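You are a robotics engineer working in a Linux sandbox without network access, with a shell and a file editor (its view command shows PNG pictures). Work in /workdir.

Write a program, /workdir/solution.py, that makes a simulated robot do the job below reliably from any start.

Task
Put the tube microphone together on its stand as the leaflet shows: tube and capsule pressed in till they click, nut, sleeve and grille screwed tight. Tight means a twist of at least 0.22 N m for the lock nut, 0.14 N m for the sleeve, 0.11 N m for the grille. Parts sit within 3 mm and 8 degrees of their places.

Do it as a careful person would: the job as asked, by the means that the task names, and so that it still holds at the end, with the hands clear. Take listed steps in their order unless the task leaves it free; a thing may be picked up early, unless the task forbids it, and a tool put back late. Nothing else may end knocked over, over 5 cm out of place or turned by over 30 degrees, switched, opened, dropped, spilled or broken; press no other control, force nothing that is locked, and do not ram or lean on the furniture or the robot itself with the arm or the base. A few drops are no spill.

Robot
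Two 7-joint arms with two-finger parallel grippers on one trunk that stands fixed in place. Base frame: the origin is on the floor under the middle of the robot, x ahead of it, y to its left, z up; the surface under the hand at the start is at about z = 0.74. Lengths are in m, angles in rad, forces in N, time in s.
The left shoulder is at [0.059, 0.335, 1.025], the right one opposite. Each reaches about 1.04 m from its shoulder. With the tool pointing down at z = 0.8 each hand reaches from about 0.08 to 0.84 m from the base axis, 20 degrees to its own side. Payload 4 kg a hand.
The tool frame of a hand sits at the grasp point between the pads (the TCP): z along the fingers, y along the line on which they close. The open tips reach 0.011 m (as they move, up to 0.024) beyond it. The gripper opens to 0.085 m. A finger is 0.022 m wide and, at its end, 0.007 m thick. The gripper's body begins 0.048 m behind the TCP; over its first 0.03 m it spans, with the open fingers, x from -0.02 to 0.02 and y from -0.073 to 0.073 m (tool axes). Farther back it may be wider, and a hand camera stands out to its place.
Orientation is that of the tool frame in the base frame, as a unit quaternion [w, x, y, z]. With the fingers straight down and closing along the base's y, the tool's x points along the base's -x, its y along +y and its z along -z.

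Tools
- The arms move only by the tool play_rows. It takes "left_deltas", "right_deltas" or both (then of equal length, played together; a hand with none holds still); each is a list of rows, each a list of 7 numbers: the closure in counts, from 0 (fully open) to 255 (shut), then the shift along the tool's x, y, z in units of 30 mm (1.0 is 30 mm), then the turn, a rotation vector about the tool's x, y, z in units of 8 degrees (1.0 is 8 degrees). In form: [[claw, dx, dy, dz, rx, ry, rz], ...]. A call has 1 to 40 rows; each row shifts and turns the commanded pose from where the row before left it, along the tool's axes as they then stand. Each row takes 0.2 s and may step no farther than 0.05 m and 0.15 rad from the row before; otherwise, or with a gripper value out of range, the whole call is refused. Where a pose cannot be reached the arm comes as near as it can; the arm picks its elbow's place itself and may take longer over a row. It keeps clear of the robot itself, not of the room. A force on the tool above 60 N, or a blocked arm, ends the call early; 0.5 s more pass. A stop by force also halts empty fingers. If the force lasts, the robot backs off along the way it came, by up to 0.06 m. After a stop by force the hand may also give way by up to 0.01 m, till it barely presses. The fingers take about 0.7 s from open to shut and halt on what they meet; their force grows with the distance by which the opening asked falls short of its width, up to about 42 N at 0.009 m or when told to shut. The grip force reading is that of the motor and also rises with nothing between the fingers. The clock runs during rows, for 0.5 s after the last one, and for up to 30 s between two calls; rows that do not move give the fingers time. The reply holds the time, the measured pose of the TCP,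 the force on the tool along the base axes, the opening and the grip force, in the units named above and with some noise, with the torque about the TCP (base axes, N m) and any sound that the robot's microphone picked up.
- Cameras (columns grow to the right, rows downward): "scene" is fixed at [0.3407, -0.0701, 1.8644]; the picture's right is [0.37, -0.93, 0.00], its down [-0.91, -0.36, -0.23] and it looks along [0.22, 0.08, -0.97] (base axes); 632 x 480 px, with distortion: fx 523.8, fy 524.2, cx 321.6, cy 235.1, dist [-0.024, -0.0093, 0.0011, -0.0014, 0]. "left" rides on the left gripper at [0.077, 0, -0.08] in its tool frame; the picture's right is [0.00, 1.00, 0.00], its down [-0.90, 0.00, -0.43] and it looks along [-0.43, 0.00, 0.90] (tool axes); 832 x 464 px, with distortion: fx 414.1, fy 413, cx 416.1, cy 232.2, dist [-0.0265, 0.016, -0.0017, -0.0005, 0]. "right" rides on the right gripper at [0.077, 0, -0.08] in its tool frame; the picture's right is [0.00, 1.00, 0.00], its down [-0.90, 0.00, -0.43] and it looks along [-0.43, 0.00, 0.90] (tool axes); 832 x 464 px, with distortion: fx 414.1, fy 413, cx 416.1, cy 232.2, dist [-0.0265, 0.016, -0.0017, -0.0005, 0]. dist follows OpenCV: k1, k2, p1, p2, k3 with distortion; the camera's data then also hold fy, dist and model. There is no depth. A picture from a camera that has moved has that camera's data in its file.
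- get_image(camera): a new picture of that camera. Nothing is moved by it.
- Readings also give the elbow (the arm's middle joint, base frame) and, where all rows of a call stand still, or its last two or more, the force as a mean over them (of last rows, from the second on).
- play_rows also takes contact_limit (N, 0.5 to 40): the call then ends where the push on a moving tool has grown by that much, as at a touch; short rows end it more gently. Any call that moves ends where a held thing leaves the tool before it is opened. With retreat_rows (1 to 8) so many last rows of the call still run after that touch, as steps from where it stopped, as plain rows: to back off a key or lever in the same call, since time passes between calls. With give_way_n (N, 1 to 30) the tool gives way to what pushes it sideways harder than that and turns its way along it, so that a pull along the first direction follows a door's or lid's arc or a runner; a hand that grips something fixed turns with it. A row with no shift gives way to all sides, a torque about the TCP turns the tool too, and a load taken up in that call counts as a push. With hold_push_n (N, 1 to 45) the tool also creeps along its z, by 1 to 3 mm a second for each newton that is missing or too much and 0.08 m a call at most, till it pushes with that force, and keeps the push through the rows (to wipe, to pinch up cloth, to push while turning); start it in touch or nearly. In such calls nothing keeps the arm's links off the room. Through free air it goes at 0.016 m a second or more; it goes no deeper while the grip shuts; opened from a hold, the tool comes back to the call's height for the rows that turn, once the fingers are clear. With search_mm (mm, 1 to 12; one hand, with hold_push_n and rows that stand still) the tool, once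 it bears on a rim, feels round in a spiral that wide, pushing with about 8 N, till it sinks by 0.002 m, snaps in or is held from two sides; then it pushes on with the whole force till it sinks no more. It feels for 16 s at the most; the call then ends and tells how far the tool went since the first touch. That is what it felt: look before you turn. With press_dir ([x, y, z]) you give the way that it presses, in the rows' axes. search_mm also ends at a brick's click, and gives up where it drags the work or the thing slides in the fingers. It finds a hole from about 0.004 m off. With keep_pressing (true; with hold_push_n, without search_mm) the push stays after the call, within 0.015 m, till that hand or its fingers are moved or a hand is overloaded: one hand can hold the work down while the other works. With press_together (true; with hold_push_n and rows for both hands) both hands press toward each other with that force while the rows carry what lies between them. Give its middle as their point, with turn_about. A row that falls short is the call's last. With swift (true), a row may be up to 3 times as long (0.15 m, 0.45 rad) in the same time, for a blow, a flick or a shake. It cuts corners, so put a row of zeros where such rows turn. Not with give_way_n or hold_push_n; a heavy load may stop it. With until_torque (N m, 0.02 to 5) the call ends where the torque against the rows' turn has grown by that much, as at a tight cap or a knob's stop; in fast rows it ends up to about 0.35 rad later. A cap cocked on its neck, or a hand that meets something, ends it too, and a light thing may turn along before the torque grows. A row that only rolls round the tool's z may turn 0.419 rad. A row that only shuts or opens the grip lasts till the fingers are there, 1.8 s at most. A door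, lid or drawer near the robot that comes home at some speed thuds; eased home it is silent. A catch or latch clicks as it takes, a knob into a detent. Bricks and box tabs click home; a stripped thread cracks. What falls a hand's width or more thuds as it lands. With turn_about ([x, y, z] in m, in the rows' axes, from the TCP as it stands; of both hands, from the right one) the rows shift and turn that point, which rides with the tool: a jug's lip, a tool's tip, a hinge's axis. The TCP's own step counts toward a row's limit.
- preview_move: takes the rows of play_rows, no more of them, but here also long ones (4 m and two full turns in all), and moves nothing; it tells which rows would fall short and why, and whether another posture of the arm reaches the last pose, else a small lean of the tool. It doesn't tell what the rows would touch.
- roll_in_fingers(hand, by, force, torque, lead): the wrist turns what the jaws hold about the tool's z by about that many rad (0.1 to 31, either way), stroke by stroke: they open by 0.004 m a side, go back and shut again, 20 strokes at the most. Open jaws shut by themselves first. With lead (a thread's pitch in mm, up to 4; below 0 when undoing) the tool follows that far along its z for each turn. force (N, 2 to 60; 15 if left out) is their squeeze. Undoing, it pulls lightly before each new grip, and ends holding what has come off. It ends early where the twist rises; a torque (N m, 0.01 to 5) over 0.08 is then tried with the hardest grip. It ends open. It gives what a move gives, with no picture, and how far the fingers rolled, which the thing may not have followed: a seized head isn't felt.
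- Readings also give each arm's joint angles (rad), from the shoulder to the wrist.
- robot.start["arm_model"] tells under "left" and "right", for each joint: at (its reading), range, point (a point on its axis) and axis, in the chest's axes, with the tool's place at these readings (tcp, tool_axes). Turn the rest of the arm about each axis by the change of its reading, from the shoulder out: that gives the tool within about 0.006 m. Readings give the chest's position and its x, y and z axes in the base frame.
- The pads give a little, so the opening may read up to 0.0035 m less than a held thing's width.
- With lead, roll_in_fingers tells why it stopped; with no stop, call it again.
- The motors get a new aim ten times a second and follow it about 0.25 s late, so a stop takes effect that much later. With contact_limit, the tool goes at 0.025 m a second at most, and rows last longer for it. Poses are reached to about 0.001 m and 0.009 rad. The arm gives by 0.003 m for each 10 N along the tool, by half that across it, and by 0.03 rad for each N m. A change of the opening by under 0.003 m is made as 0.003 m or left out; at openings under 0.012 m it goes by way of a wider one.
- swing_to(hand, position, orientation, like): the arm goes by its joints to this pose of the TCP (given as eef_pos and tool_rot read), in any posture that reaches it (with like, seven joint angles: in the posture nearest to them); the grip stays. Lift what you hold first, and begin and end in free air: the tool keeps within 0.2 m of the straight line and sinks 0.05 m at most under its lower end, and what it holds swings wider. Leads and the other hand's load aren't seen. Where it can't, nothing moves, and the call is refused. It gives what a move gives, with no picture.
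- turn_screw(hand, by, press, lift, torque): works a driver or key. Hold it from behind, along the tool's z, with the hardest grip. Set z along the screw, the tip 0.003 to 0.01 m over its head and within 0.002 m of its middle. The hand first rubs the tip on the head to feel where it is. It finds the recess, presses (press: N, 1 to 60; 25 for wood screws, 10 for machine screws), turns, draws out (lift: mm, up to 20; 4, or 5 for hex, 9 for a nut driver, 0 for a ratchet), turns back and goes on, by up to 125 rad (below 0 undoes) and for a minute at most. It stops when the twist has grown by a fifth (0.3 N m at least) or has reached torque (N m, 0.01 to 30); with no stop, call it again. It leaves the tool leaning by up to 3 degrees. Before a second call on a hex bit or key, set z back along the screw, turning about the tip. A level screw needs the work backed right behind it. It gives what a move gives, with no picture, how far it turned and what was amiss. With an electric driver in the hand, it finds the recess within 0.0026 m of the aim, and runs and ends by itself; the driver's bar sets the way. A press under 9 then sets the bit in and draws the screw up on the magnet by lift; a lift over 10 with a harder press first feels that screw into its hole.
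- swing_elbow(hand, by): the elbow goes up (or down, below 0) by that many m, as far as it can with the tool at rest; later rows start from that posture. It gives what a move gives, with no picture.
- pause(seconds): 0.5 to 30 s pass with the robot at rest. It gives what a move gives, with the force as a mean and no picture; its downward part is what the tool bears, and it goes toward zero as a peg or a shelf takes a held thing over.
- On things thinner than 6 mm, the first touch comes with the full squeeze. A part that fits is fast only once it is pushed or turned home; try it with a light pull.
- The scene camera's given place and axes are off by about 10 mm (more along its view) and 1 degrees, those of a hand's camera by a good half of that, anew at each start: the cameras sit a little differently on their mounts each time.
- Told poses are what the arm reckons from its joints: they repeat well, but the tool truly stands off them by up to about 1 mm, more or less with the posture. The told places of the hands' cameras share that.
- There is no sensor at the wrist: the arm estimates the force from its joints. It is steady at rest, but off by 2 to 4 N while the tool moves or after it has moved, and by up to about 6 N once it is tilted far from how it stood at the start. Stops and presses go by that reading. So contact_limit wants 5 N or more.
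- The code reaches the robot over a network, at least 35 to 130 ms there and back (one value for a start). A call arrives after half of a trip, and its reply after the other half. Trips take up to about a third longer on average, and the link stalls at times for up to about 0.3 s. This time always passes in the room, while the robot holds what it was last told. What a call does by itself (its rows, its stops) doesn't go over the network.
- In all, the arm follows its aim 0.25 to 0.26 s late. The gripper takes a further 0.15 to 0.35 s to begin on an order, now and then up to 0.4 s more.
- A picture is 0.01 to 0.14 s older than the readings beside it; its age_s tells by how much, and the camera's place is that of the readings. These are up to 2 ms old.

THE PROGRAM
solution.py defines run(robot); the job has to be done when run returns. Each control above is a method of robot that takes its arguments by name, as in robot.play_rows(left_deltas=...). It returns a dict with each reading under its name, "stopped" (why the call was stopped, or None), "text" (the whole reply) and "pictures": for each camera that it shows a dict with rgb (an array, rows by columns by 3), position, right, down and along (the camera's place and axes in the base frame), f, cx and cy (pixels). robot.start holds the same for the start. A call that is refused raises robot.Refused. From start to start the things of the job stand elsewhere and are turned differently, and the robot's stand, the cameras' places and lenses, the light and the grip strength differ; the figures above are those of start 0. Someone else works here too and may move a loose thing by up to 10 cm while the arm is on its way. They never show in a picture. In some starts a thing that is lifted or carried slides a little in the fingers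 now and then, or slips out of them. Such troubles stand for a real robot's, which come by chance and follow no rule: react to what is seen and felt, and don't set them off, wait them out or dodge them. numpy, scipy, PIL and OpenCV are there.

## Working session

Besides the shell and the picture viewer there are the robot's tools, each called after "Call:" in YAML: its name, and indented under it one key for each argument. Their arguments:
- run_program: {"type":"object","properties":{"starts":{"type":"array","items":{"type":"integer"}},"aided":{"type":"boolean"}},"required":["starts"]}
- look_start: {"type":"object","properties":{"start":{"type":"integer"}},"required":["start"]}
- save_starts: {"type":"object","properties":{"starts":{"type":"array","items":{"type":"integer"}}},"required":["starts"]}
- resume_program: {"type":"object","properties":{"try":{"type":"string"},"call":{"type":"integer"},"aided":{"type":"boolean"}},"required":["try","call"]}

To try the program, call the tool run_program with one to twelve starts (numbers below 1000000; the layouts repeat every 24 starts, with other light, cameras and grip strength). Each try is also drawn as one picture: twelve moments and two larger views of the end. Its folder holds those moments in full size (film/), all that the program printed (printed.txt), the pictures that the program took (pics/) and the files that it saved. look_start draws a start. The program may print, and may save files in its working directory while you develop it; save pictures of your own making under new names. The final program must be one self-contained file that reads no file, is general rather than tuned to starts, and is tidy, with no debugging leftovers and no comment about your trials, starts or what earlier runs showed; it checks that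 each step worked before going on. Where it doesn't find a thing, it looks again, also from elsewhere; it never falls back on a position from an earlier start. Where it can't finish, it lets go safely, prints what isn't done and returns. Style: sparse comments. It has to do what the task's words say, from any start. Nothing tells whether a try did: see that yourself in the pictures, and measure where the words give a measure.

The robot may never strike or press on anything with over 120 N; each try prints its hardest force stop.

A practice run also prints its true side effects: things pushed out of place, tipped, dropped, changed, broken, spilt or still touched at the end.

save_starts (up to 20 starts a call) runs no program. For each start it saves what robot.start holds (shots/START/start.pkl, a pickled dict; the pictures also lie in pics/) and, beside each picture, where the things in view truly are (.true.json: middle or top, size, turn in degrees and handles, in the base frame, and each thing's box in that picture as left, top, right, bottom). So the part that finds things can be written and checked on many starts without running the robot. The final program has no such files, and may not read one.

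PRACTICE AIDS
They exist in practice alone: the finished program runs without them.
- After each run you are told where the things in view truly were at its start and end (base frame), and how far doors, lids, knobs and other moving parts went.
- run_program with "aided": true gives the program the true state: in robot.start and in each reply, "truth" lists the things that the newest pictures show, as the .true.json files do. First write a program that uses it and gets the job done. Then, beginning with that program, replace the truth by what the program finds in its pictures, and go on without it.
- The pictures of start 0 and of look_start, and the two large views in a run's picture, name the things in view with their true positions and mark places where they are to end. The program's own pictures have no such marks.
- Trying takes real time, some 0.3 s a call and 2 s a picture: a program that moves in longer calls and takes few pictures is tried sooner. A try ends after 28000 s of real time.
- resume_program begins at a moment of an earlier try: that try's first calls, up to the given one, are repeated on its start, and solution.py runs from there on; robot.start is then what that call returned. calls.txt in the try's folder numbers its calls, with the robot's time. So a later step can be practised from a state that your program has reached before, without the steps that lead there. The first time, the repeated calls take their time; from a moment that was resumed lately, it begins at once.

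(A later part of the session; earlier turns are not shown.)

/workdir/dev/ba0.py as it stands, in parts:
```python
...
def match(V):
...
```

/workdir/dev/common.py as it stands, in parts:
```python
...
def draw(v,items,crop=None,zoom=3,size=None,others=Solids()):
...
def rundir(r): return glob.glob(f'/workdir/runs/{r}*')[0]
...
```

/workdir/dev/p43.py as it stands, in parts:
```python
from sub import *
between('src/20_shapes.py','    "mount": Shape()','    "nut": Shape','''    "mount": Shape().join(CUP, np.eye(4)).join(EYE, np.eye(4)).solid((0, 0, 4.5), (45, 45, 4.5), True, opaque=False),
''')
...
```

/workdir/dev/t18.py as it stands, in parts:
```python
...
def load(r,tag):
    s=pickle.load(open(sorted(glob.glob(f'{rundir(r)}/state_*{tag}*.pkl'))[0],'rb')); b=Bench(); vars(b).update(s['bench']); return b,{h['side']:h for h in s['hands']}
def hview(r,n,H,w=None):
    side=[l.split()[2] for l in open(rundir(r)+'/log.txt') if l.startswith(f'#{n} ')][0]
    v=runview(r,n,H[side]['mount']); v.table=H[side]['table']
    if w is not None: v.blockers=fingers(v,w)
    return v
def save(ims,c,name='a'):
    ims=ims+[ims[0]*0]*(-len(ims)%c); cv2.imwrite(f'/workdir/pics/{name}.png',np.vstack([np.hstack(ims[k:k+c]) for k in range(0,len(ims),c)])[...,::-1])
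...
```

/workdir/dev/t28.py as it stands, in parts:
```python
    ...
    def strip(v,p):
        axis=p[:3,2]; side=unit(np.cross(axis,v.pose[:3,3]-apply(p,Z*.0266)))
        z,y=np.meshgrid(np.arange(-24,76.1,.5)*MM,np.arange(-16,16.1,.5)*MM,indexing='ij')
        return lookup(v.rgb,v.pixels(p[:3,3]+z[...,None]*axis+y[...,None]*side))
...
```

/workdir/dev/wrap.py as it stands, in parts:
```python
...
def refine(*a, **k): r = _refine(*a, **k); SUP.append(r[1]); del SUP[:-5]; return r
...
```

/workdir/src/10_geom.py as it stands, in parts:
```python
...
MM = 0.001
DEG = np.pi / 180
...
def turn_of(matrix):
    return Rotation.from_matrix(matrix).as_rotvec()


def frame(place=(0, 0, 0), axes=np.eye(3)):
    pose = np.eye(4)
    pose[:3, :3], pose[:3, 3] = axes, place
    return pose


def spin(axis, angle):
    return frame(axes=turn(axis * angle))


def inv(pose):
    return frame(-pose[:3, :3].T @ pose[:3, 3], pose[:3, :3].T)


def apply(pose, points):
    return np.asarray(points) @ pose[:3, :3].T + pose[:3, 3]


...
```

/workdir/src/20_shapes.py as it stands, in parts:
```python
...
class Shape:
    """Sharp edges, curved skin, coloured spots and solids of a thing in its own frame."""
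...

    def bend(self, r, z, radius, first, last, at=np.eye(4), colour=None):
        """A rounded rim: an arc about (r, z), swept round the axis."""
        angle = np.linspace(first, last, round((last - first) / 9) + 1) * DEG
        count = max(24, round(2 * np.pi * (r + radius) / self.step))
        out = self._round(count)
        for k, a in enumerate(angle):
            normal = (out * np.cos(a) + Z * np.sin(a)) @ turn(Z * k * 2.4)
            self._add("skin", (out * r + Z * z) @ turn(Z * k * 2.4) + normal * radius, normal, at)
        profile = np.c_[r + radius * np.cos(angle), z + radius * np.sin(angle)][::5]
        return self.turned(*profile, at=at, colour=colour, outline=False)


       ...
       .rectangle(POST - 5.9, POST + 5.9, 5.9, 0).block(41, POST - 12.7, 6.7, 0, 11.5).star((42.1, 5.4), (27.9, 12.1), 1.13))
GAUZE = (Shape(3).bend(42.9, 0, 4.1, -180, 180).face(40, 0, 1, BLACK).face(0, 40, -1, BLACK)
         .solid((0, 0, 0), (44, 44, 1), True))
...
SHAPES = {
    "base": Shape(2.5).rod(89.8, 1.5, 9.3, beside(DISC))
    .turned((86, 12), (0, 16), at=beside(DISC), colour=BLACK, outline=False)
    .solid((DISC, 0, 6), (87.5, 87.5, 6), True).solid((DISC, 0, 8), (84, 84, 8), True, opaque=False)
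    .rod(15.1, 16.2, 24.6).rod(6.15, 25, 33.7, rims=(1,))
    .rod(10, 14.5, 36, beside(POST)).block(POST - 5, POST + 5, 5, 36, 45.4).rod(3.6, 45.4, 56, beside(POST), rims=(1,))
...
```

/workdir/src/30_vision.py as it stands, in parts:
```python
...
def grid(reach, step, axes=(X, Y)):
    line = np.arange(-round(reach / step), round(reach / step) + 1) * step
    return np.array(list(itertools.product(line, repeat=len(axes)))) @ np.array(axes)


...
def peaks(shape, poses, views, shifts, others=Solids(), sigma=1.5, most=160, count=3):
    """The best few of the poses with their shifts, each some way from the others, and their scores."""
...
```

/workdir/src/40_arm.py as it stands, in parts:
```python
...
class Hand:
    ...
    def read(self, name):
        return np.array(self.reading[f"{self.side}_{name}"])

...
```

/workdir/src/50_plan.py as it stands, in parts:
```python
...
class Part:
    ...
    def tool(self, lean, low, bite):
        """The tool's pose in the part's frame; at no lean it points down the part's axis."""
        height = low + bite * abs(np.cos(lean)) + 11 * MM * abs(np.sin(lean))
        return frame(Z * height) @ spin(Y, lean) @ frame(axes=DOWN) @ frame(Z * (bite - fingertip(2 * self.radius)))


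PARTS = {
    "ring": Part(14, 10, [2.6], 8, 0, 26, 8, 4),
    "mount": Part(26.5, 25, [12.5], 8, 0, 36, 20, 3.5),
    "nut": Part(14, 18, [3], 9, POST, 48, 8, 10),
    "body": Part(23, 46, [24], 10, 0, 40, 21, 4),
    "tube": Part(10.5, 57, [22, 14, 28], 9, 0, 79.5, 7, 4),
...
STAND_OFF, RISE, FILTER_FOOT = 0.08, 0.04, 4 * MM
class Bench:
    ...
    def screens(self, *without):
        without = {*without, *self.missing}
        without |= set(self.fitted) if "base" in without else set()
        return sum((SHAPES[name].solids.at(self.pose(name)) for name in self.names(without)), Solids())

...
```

View /workdir/pics/a.png

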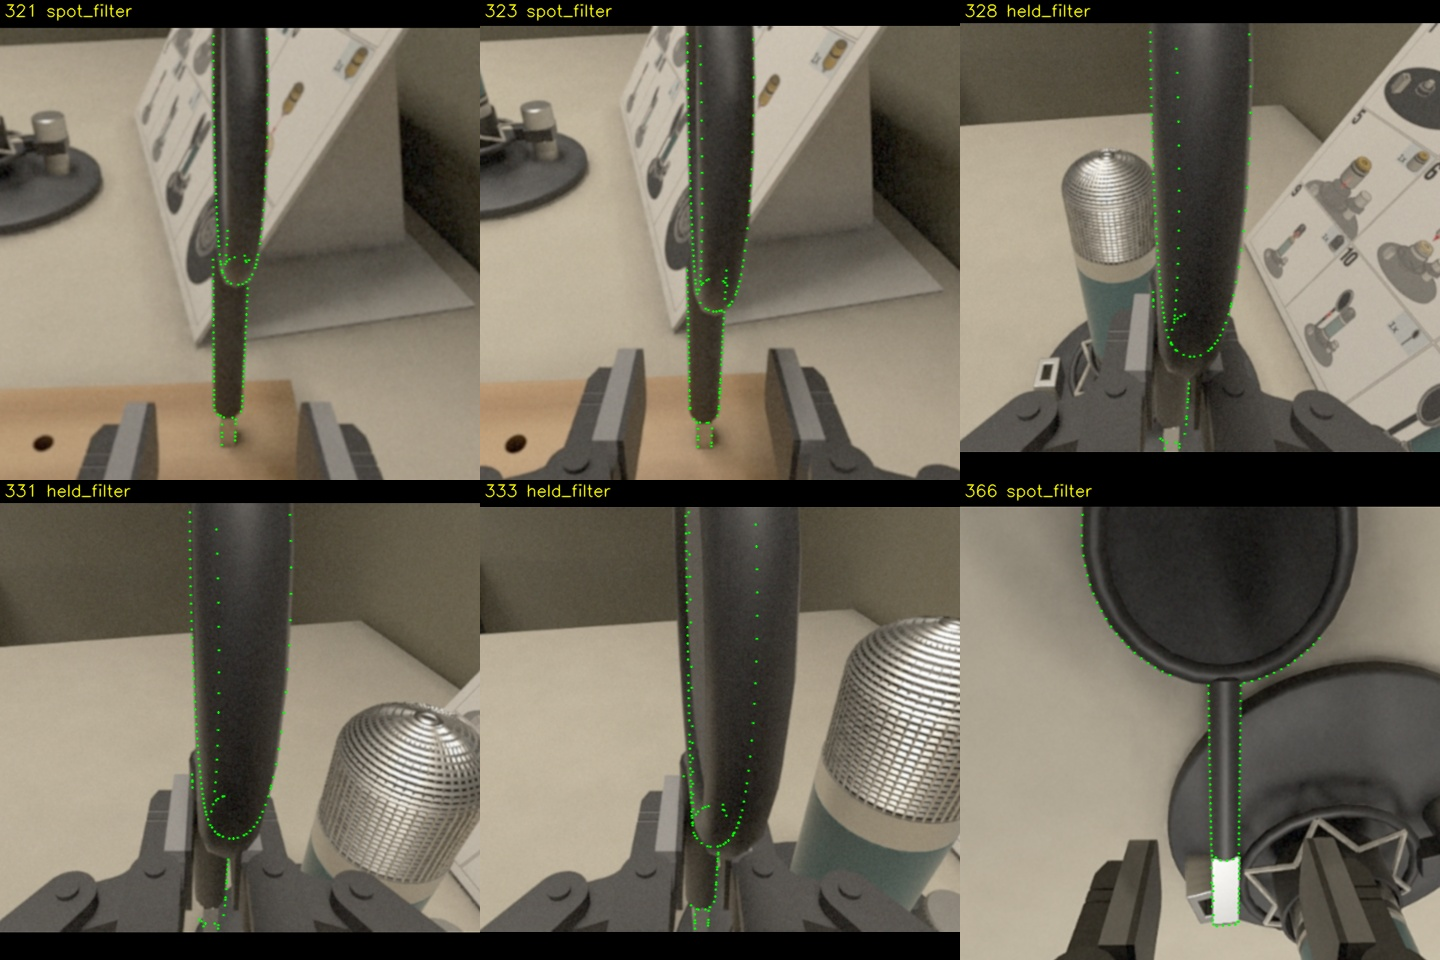

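```bash
cd /workdir; sed -n 1,186p src/30_vision.py
```

```text
# ---------------------------------------------------------------- seeing

def lookup(image, uv):
    uv = np.asarray(uv, np.float32)
    flat = uv.reshape(-1, 2)
    padded = np.zeros(((len(flat) // 1000 + 1) * 1000, 2), np.float32)
    padded[:len(flat)] = flat
    values = cv2.remap(image, padded.reshape(-1, 1000, 2), None, cv2.INTER_LINEAR)
    return values.reshape(len(padded), -1)[:len(flat)].reshape(uv.shape[:-1] + image.shape[2:])


def blur(image, sigma):
    return cv2.GaussianBlur(image, (0, 0), sigma)


def gradients(image):
    gx, gy = (cv2.Sobel(image, cv2.CV_32F, k, 1 - k, scale=1 / 8) for k in (1, 0))
    return (gx * gx).mean(2), (gy * gy).mean(2), (gx * gy).mean(2)


def doubled(normal):
    return np.c_[normal[:, 0] ** 2 - normal[:, 1] ** 2, 2 * normal[:, 0] * normal[:, 1]]


def ramp(value, low, high):
    return np.clip((value - low) / (high - low), 0, 1)


def paints(rgb, table):
    """How much each pixel looks like each of the colours, going by its ratio to the table's."""
    ratio = np.log((rgb + 4) / (table + 4))
    light, red, yellow = ratio.mean(2), ratio[..., 0] - ratio[..., 1], ratio[..., 1] - ratio[..., 2]
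    plain = ramp(np.abs(red), 0.2, 0.12) * ramp(yellow, 0.3, 0.15)
    cool, glare = ramp(red + 2 * yellow, -0.06, -0.13), ramp(light, 0.3, 0.45)
    maps = {
        BLACK: plain * ramp(light, -0.45, -0.7),
        GREY: plain * np.maximum(ramp(light, -0.35, -0.6), cool) * ramp(light, -1.7, -1.3),
        BRASS: np.maximum(ramp(yellow, 0.25, 0.45) * ramp(red, 0.45, 0.3), glare * 0.7),
        TEAL: ramp(red, -0.15, -0.28),
        RED: ramp(red, 0.3, 0.45),
        WOOD: ramp(np.abs(red - 0.21), 0.12, 0.07) * ramp(np.abs(yellow - 0.22), 0.16, 0.1) * ramp(light, -1, -0.7),
        PALE: np.maximum(plain * cool * ramp(light, -0.9, -0.6), glare),
    }
    maps[MIRROR], maps[BARE] = maps[PALE], 1 - maps[PALE]
    return [(255 * maps[colour]).astype(np.uint8) for colour in sorted(maps)]


class View:
    """A picture with its camera's pose and maps of its sharp edges and its colours."""

    def __init__(self, picture, mount=np.eye(4), blockers=Solids(), table=None):
        axes = np.array([picture["right"], picture["down"], picture["along"]]).T
        self.told = frame(picture["position"], turn(turn_of(axes)))
        self.tool, self.mount, self.blockers, self.table = self.told @ inv(CAMERA), mount, blockers, table
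        self.focal = np.array([picture["f"], picture.get("fy", picture["f"])])
        self.centre = np.array([picture["cx"], picture["cy"]])
        self.lens = np.array(picture.get("dist", np.zeros(5)), float)
        self.rgb = blur(picture["rgb"].astype(np.float32), 0.7)
        self.size = np.array(self.rgb.shape[1::-1])
        xx, yy, xy = gradients(self.rgb)
        broad = gradients(blur(self.rgb, 2.5))
        self.noise = max(float(np.median(np.sqrt(xx + yy))), 0.3)
        sharp = np.maximum(np.sqrt(xx + yy) - np.sqrt(broad[0] + broad[1]), 0)
        self.edgy = sharp ** 2 / (sharp ** 2 + (2 * self.noise + 0.6) ** 2)
        # Edge directions as doubled angles, so that light-dark and dark-light count alike.
        self.field = np.dstack([xx - yy, 2 * xy]) * (self.edgy / (xx + yy + 1e-6))[..., None]
        self.sigma, self.soft, self.paints = None, None, None

    @property
    def pose(self):
        return self.told @ self.mount

    def soft_field(self, sigma):
        if sigma != self.sigma:
            soft = blur(self.field, sigma) * np.hypot(1, sigma / 1.2).astype(np.float32)
            self.sigma, self.soft = sigma, soft / np.maximum(np.hypot(soft[..., :1], soft[..., 1:]), 1)
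        return self.soft

    def table_colour(self):
        points = table_points(0.02, TABLE)
        return np.median(lookup(self.rgb, self.pixels(points[self.visible(points, Solids(), Solids())])), 0)

    def looks_like(self, colour, points):
        self.paints = self.paints or paints(self.rgb, self.table)
        return lookup(self.paints[colour], self.pixels(points)) / np.float32(255)

    def pixels(self, points):
        q = apply(inv(self.pose), points)
        a, b = (q[..., k] / np.maximum(q[..., 2], 1e-3) for k in (0, 1))
        k1, k2, p1, p2 = self.lens[:4]
        rr = np.minimum(a * a + b * b, 2)
        gain = 1 + k1 * rr + k2 * rr * rr
        return np.stack([a * gain + 2 * p1 * a * b + p2 * (rr + 2 * a * a),
                         b * gain + p1 * (rr + 2 * b * b) + 2 * p2 * a * b], -1) * self.focal + self.centre

    def inside(self, uv, border=4):
        return ((uv > border) & (uv < self.size - border)).all(-1)

    def visible(self, points, own, others, margin=-0.2 * MM):
        eye = self.pose[:3, 3]
        keep = np.flatnonzero(self.inside(self.pixels(points)))
        for solids, grow in ((own, -0.4 * MM), (self.blockers, 1.0 * MM), (others, margin)):
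            keep = keep[~solids.hide(points[keep], eye, grow)]
        return keep

    def outline(self, shape, pose, others=Solids()):
        """Visible edge points of a shape: place, pixel, normal in the picture and pixels moved per metre."""
        eye = apply(inv(pose), self.pose[:3, 3])
        sight = unit(shape.edges[:, :3] - eye)
        across = np.cross(shape.edges[:, 3:], sight)
        grazed = np.abs((unit(shape.skin[:, :3] - eye) * shape.skin[:, 3:]).sum(1)) < 0.055
        rows = np.vstack([np.c_[shape.edges[:, :3], unit(across)][norm(across) > 0.15], shape.skin[grazed]])
        points = apply(pose, rows[:, :3])
        keep = self.visible(points, shape.solids.at(pose), others)
        keep = keep[np.argsort(keep * 0.618 % 1)]
        uv, cell = self.pixels(points[keep]), max(shape.step * MM * self.focal[0] / norm(eye), 1.5)
        once = np.unique(np.round(uv / cell) @ (1, 4096), return_index=True)[1]  # edges that coincide count once
        keep, uv = keep[once], uv[once]
        points, normal = points[keep], rows[keep, 3:] @ pose[:3, :3].T
        slope = np.stack([self.pixels(points + 1e-5 * axis) - uv for axis in (X, Y, Z)], 1) / 1e-5
        run = np.einsum("ni,nik->nk", np.cross(normal, points - self.pose[:3, 3]), slope)
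        return points, uv, unit(run[:, ::-1] * [1, -1]), slope

    def nearest_edges(self, uv, normal, reach):
        """Signed distance in pixels to the likeliest edge along each normal, and how much it counts."""
        steps = np.arange(-np.ceil(reach * 2) - 3, np.ceil(reach * 2) + 4) / 2
        line = uv[:, None] + steps[:, None] * normal[:, None]
        side = normal[:, None, ::-1] * [1, -1]
        profile = sum(lookup(self.rgb, line + k * side) for k in (-1, 0, 1)) / 3
        rise = np.sqrt(((profile[:, 2:] - profile[:, :-2]) ** 2).mean(2))
        before, here, after = rise[:, :-2], rise[:, 1:-1], rise[:, 2:]
        where = steps[2:-2] + 0.25 * (before - after) / np.minimum(before - 2 * here + after, -1e-6)
        agree = np.maximum((lookup(self.field, line[:, 2:-2]) * doubled(normal)[:, None]).sum(2), 0) ** 2
        agree *= (here >= before) & (here > after)
        best = (agree * np.sqrt(here) * np.exp(-(steps[2:-2] / reach) ** 2)).argmax(1)
        rows = np.arange(len(uv))
        return np.clip(where[rows, best], -reach - 1, reach + 1), agree[rows, best]


def edge_terms(view, shape, pose, others, reach):
    """Edge misfits of a shape in a view, their weights, the points, and how a point's shift changes its misfit."""
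    points, uv, normal, slope = view.outline(shape, pose, others)
    misfit, weight = view.nearest_edges(uv, normal, reach)
    weight = weight / (1 + (misfit / (0.6 * reach)) ** 2) ** 2
    return misfit, weight, points, np.einsum("nik,nk->ni", slope, normal)


def levers(points, pull, about):
    """Change of each misfit for a shift along, and a turn about, the axes of a frame."""
    return np.c_[pull @ about[:3, :3], np.cross(points - about[:3, 3], pull) @ about[:3, :3]]


def refine(shape, pose, views, spread, about=None, others=Solids(), reaches=(3, 2, 2, 1.5, 1.5)):
    """Fits a pose to the edges. spread tells how far it may be off along and about the axes of a frame."""
    about = frame(pose[:3, 3]) if about is None else about
    spread = np.asarray(spread, float)
    first, step, support = inv(about) @ pose, np.zeros(6), 0.0
    for reach in reaches:
        terms = [edge_terms(view, shape, pose, others, reach) for view in views]
        misfit, weight, points, pull = (np.concatenate(column) for column in zip(*terms))
        lever = levers(points, pull, about @ frame(step[:3] * spread[:3])) * spread
        step += np.linalg.solve((lever.T * weight) @ lever + np.eye(6), (lever.T * weight) @ misfit - step)
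        pose = about @ nudge(step * spread) @ first
        support = weight.sum() / (len(weight) + 10) / shape.contrast
    return pose, support


def grid(reach, step, axes=(X, Y)):
    line = np.arange(-round(reach / step), round(reach / step) + 1) * step
    return np.array(list(itertools.product(line, repeat=len(axes)))) @ np.array(axes)


def sample(count, most):
    """At most so many evenly spread indices, and how many each stands for."""
    return np.linspace(0, count - 1, min(most, count)).astype(int), max(count / most, 1)


def edge_scores(view, shape, pose, shifts, others, sigma, most=160):
    """For each shift of the pose, how well the picture's edges agree with the shape's, summed; and their count."""
    points, _, normal, _ = view.outline(shape, pose, others)
    pick, share = sample(len(points), most)
    found = lookup(view.soft_field(sigma), view.pixels(points[pick] + shifts[:, None]))
    return np.einsum("snk,nk->s", found, doubled(normal[pick])) * share, len(points)
```

```bash
cd /workdir/dev; cat > t95.py <<'E'
from t90 import *
import re
def cases(r):
    """held-filter pictures of a run: (n, view, gripped0)"""
    L=open(rundir(r)+'/log.txt').read().split('== filter')[1].split('\n'); b,H=load(r,'filter'); out=[]; n=None; g=None
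    for l in L:
        if 'get_image' in l: n=int(l.split()[0][1:])
        m=re.match(r'  spot holder \[\s*(\S+)\s+(\S+)\s+(\S+)\s*\].*hx=(\S+)',l)
        if m:
            f=P(float(m[1])*MM,float(m[2])*MM,float(m[3])*MM+FILTER_FOOT,float(m[4])); v=hview(r,n,H)
            g=inv(v.tool@frame(Z*0.04))@f; g[1,3]-=apply(g,PARTS['filter'].middle)[1]
            # pad height as planned
        if 'held filter' in l and g is not None:
            v=hview(r,n,H,0.0127); out.append((n,v,g,l.strip()[12:]))
    b.poses.pop('filter',None)
    return b,out
def rel(g,h):
    d=h@inv(g); t=turn_of(d[:3,:3])/DEG; axis=g[:3,2]
    return f'dx {d[0,3]/MM:5.1f} dz {d[2,3]/MM:5.1f} pitch {t[1]:5.1f} roll {t@axis:5.1f} foot {((h[:3,3]-g[:3,3])/MM).round(1)}'
if __name__=='__main__':
  ims=[]
  for r in sys.argv[1:]:
    b,C=cases(r); shape=SHAPES['filter']; screens=b.screens()
    for n,v,g,l in C:
        t0=time.time(); tool=v.tool
        spread=np.array([6e-4,3e-4,6e-4,0.002,0.002,0.002]); spread[3:]+=0.02*(Y+abs(g[:3,2]))
        poses=[tool@spin(Y,p)@g@spin(Z,q) for p in grid(12,2,[[DEG]]) for q in grid(9,0.5,[[DEG]])]
        F=[]
        for p,s in peaks(shape,poses,[v],grid(9*MM,0.75*MM,tool[:3,[0,2]].T),screens,3,most=300,count=12):
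            p,u=refine(shape,p,[v],spread,tool,screens,(6,4,3,2,1.5,1.5)); F.append((u,s,inv(tool)@p))
        F.sort(key=lambda x:-x[0])
        print(r,n,l,f'{time.time()-t0:.0f}s')
        for u,s,h in F[:4]: print(f'      {u:.2f} {s:.2f}',rel(g,h))
        ims.append(draw(v,[(shape,tool@F[0][2])],(200,0,464,464),size=560,others=screens))
  save(ims,3)
E
python3 t95.py 040_start423 039_start416
```

```text
040_start423 328 slid [-7.9  0.3 -5.7] turned [ 1.9 -5.  -0.5] sup [0.08 0.14] 4s
      0.25 0.44 dx   3.2 dz  -2.4 pitch   0.3 roll  -0.5 foot [ 3.4  0.2 -1.9]
      0.24 0.42 dx   5.0 dz  -3.6 pitch   0.1 roll  -0.6 foot [ 5.1  0.2 -3.4]
      0.22 0.42 dx   3.1 dz  -0.2 pitch   2.3 roll  -0.5 foot [4.6 0.1 3.3]
      0.20 0.44 dx   1.7 dz  -1.2 pitch   0.8 roll  -0.5 foot [2.2 0.2 0. ]
040_start423 331 slid [-0.1 -0.3 -0.3] turned [0.  0.  0.1] sup [0.16 0.13] 4s
      0.29 0.47 dx   3.5 dz  -2.6 pitch   0.6 roll  -0.6 foot [ 3.8  0.1 -1.7]
      0.29 0.46 dx   1.9 dz  -1.7 pitch   0.5 roll  -0.6 foot [ 2.2  0.1 -0.8]
      0.27 0.44 dx   5.2 dz  -4.4 pitch   0.5 roll  -0.7 foot [ 5.5 -0.1 -3.6]
      0.26 0.45 dx   3.1 dz  -0.6 pitch   2.0 roll  -0.5 foot [4.5 0.3 2.6]
040_start423 333 slid [-2.2  0.9 11. ] turned [-2.6  3.1  0.2] sup [0.11 0.12] 4s
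      0.24 0.46 dx  -1.5 dz  -3.7 pitch  -3.7 roll   2.2 foot [-3.7 -0.8 -9.7]
      0.24 0.45 dx  -2.8 dz  -2.3 pitch  -3.6 roll   2.5 foot [-5.  -1.  -8.2]
      0.24 0.47 dx  -2.2 dz  -8.3 pitch  -8.0 roll   2.3 foot [ -6.4  -0.  -21.4]
      0.24 0.46 dx   1.2 dz  -1.1 pitch   0.4 roll   2.0 foot [ 1.4 -0.2 -0.4]
039_start416 327 slid [-0.3  0.  -0.3] turned [-0.  0.  0.] sup [0.13 0.12] 4s
      0.27 0.40 dx   3.9 dz  -4.3 pitch   0.4 roll   0.9 foot [ 4.2  0.  -3.7]
      0.25 0.44 dx   2.2 dz  -2.9 pitch   0.4 roll   0.8 foot [ 2.5 -0.  -2.3]
      0.22 0.38 dx   1.3 dz  -5.0 pitch  -1.9 roll   0.7 foot [ 0.2  0.3 -7.9]
      0.21 0.37 dx   2.0 dz  -1.2 pitch   1.5 roll   0.7 foot [ 2.9 -0.1  1.1]
039_start416 330 slid [0.2 0.1 0.2] turned [0. 0. 0.] sup [0.23 0.16] 4s
      0.27 0.49 dx  -1.9 dz  -0.3 pitch   1.0 roll  -2.1 foot [-1.2  0.1  1.3]
      0.25 0.46 dx  -2.0 dz  -0.1 pitch   1.1 roll  -2.1 foot [-1.3  0.1  1.5]
      0.25 0.44 dx   0.8 dz  -2.3 pitch   1.1 roll  -1.5 foot [ 1.6  0.2 -0.6]
      0.23 0.47 dx  -0.3 dz  -1.6 pitch   1.0 roll  -1.7 foot [0.4 0.2 0. ]
039_start416 332 slid [-0.  0. -0.] turned [-0. -0. -0.] sup [0.22 0.16] 4s
      0.26 0.45 dx  -2.0 dz  -0.1 pitch   1.0 roll  -2.1 foot [-1.3  0.   1.6]
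      0.25 0.45 dx  -1.2 dz  -0.9 pitch   1.0 roll  -2.0 foot [-0.5  0.1  0.7]
      0.23 0.42 dx   1.7 dz  -3.0 pitch   1.1 roll  -1.2 foot [ 2.4  0.2 -1.2]
      0.22 0.47 dx  -3.4 dz   1.0 pitch   0.9 roll  -2.5 foot [-2.9  0.1  2.4]
```

View /workdir/pics/a.png

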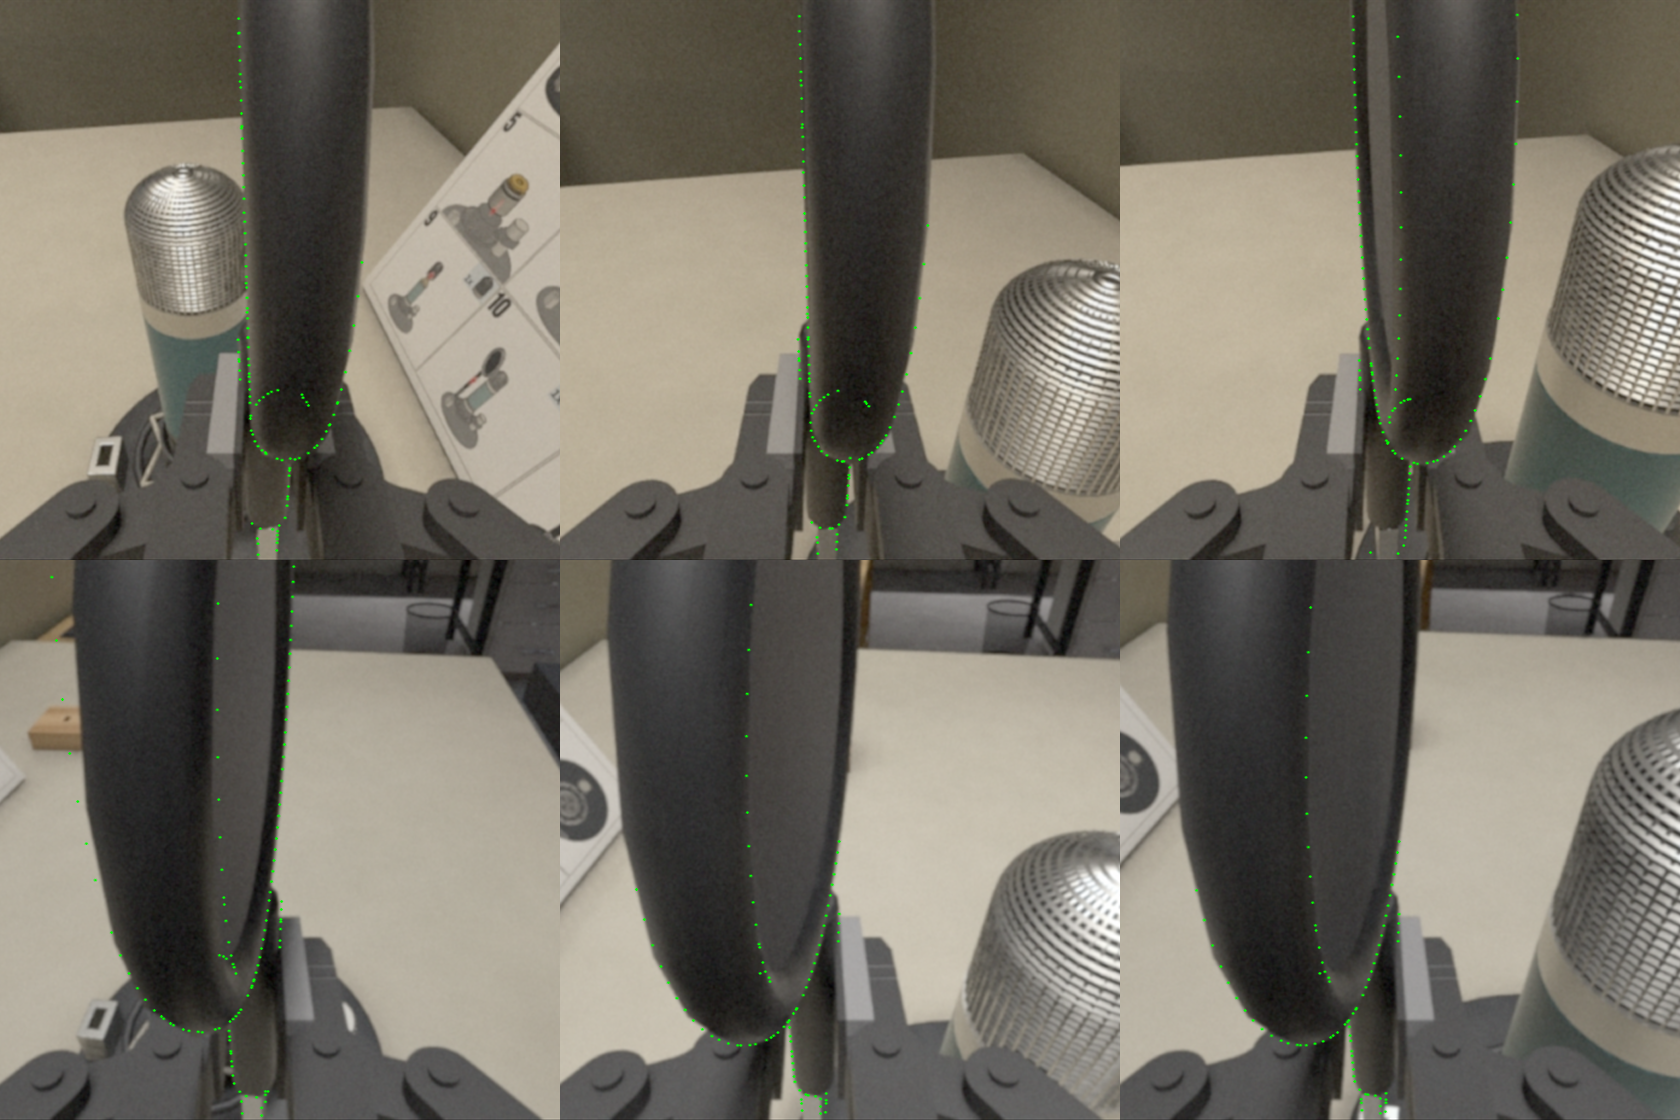

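```bash
cd /workdir; python3 - <<'E'
import sys; sys.path.insert(0,'/workdir/dev'); from sub import *
sub('src/20_shapes.py','''    def bend(self, r, z, radius, first, last, at=np.eye(4), colour=None):
        """A rounded rim: an arc about (r, z), swept round the axis."""
        angle = np.linspace(first, last, round((last - first) / 9) + 1) * DEG''','''    def bend(self, r, z, radius, first, last, at=np.eye(4), colour=None, step=9):
        """A rounded rim: an arc about (r, z), swept round the axis."""
        angle = np.linspace(first, last, round((last - first) / step) + 1) * DEG''')
sub('src/20_shapes.py','''Shape(3).bend(42.9, 0, 4.1, -180, 180)''','''Shape(3).bend(42.9, 0, 4.1, -180, 180, step=6)''')
E
cd dev; python3 t95.py 040_start423 039_start416
```

```text
040_start423 328 slid [-7.9  0.3 -5.7] turned [ 1.9 -5.  -0.5] sup [0.08 0.14] 5s
      0.27 0.42 dx   2.4 dz  -4.0 pitch  -1.2 roll  -0.5 foot [ 1.7  0.1 -5.9]
      0.25 0.43 dx   3.9 dz  -2.7 pitch   0.3 roll  -0.5 foot [ 4.1  0.2 -2.2]
      0.23 0.46 dx   2.6 dz  -2.0 pitch   0.5 roll  -0.5 foot [ 2.9  0.2 -1.2]
      0.22 0.42 dx   6.2 dz   8.4 pitch   9.7 roll  -0.5 foot [13.7 -1.  23.3]
040_start423 331 slid [-0.1 -0.3 -0.3] turned [0.  0.  0.1] sup [0.16 0.13] 5s
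      0.29 0.46 dx   3.4 dz  -2.6 pitch   0.6 roll  -0.6 foot [ 3.8  0.1 -1.6]
      0.29 0.47 dx   2.4 dz  -2.1 pitch   0.6 roll  -0.6 foot [ 2.8  0.  -1.1]
      0.28 0.45 dx   3.4 dz  -1.1 pitch   1.7 roll  -0.5 foot [4.5 0.3 1.5]
      0.26 0.46 dx   0.4 dz  -2.6 pitch  -1.5 roll  -0.3 foot [-0.5 -0.4 -5. ]
040_start423 333 slid [-2.2  0.9 11. ] turned [-2.6  3.1  0.2] sup [0.11 0.12] 5s
      0.28 0.46 dx  -0.8 dz  -9.1 pitch  -7.6 roll   2.1 foot [ -4.9   0.2 -21.5]
      0.26 0.48 dx   1.1 dz  -1.1 pitch   0.5 roll   2.0 foot [ 1.4 -0.2 -0.3]
      0.26 0.47 dx  -1.4 dz  -3.6 pitch  -3.6 roll   2.1 foot [-3.5 -0.7 -9.4]
      0.25 0.47 dx  -1.5 dz  -1.7 pitch  -2.1 roll   2.3 foot [-2.7 -0.6 -5. ]
039_start416 327 slid [-0.3  0.  -0.3] turned [-0.  0.  0.] sup [0.13 0.12] 4s
      0.30 0.48 dx   0.7 dz  -1.9 pitch   0.2 roll   0.5 foot [ 0.8  0.1 -1.6]
      0.27 0.51 dx  -0.8 dz  -0.7 pitch   0.5 roll   0.3 foot [-0.6 -0.1  0. ]
      0.26 0.43 dx  -3.0 dz  -0.8 pitch  -1.3 roll  -0.1 foot [-3.8  0.2 -2.8]
      0.24 0.44 dx   0.7 dz  -0.5 pitch   1.2 roll   0.5 foot [1.5 0.1 1.4]
039_start416 330 slid [0.2 0.1 0.2] turned [0. 0. 0.] sup [0.23 0.16] 5s
      0.32 0.50 dx  -1.4 dz  -0.6 pitch   1.0 roll  -1.9 foot [-0.8  0.2  1.1]
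      0.31 0.55 dx  -2.5 dz   0.3 pitch   1.0 roll  -2.2 foot [-1.9  0.2  1.9]
      0.31 0.58 dx  -2.0 dz  -0.2 pitch   0.9 roll  -2.0 foot [-1.4  0.2  1.3]
      0.29 0.53 dx  -0.5 dz  -1.4 pitch   1.0 roll  -1.7 foot [0.2 0.1 0.2]
039_start416 332 slid [-0.  0. -0.] turned [-0. -0. -0.] sup [0.22 0.16] 4s
      0.30 0.55 dx  -2.5 dz   0.4 pitch   1.0 roll  -2.2 foot [-1.9  0.2  1.9]
      0.30 0.50 dx  -1.5 dz  -0.6 pitch   1.1 roll  -1.9 foot [-0.8  0.1  1.1]
      0.30 0.54 dx  -2.0 dz  -0.2 pitch   0.9 roll  -2.1 foot [-1.4  0.1  1.3]
      0.28 0.51 dx  -3.2 dz   0.8 pitch   0.9 roll  -2.4 foot [-2.6  0.3  2.1]
```

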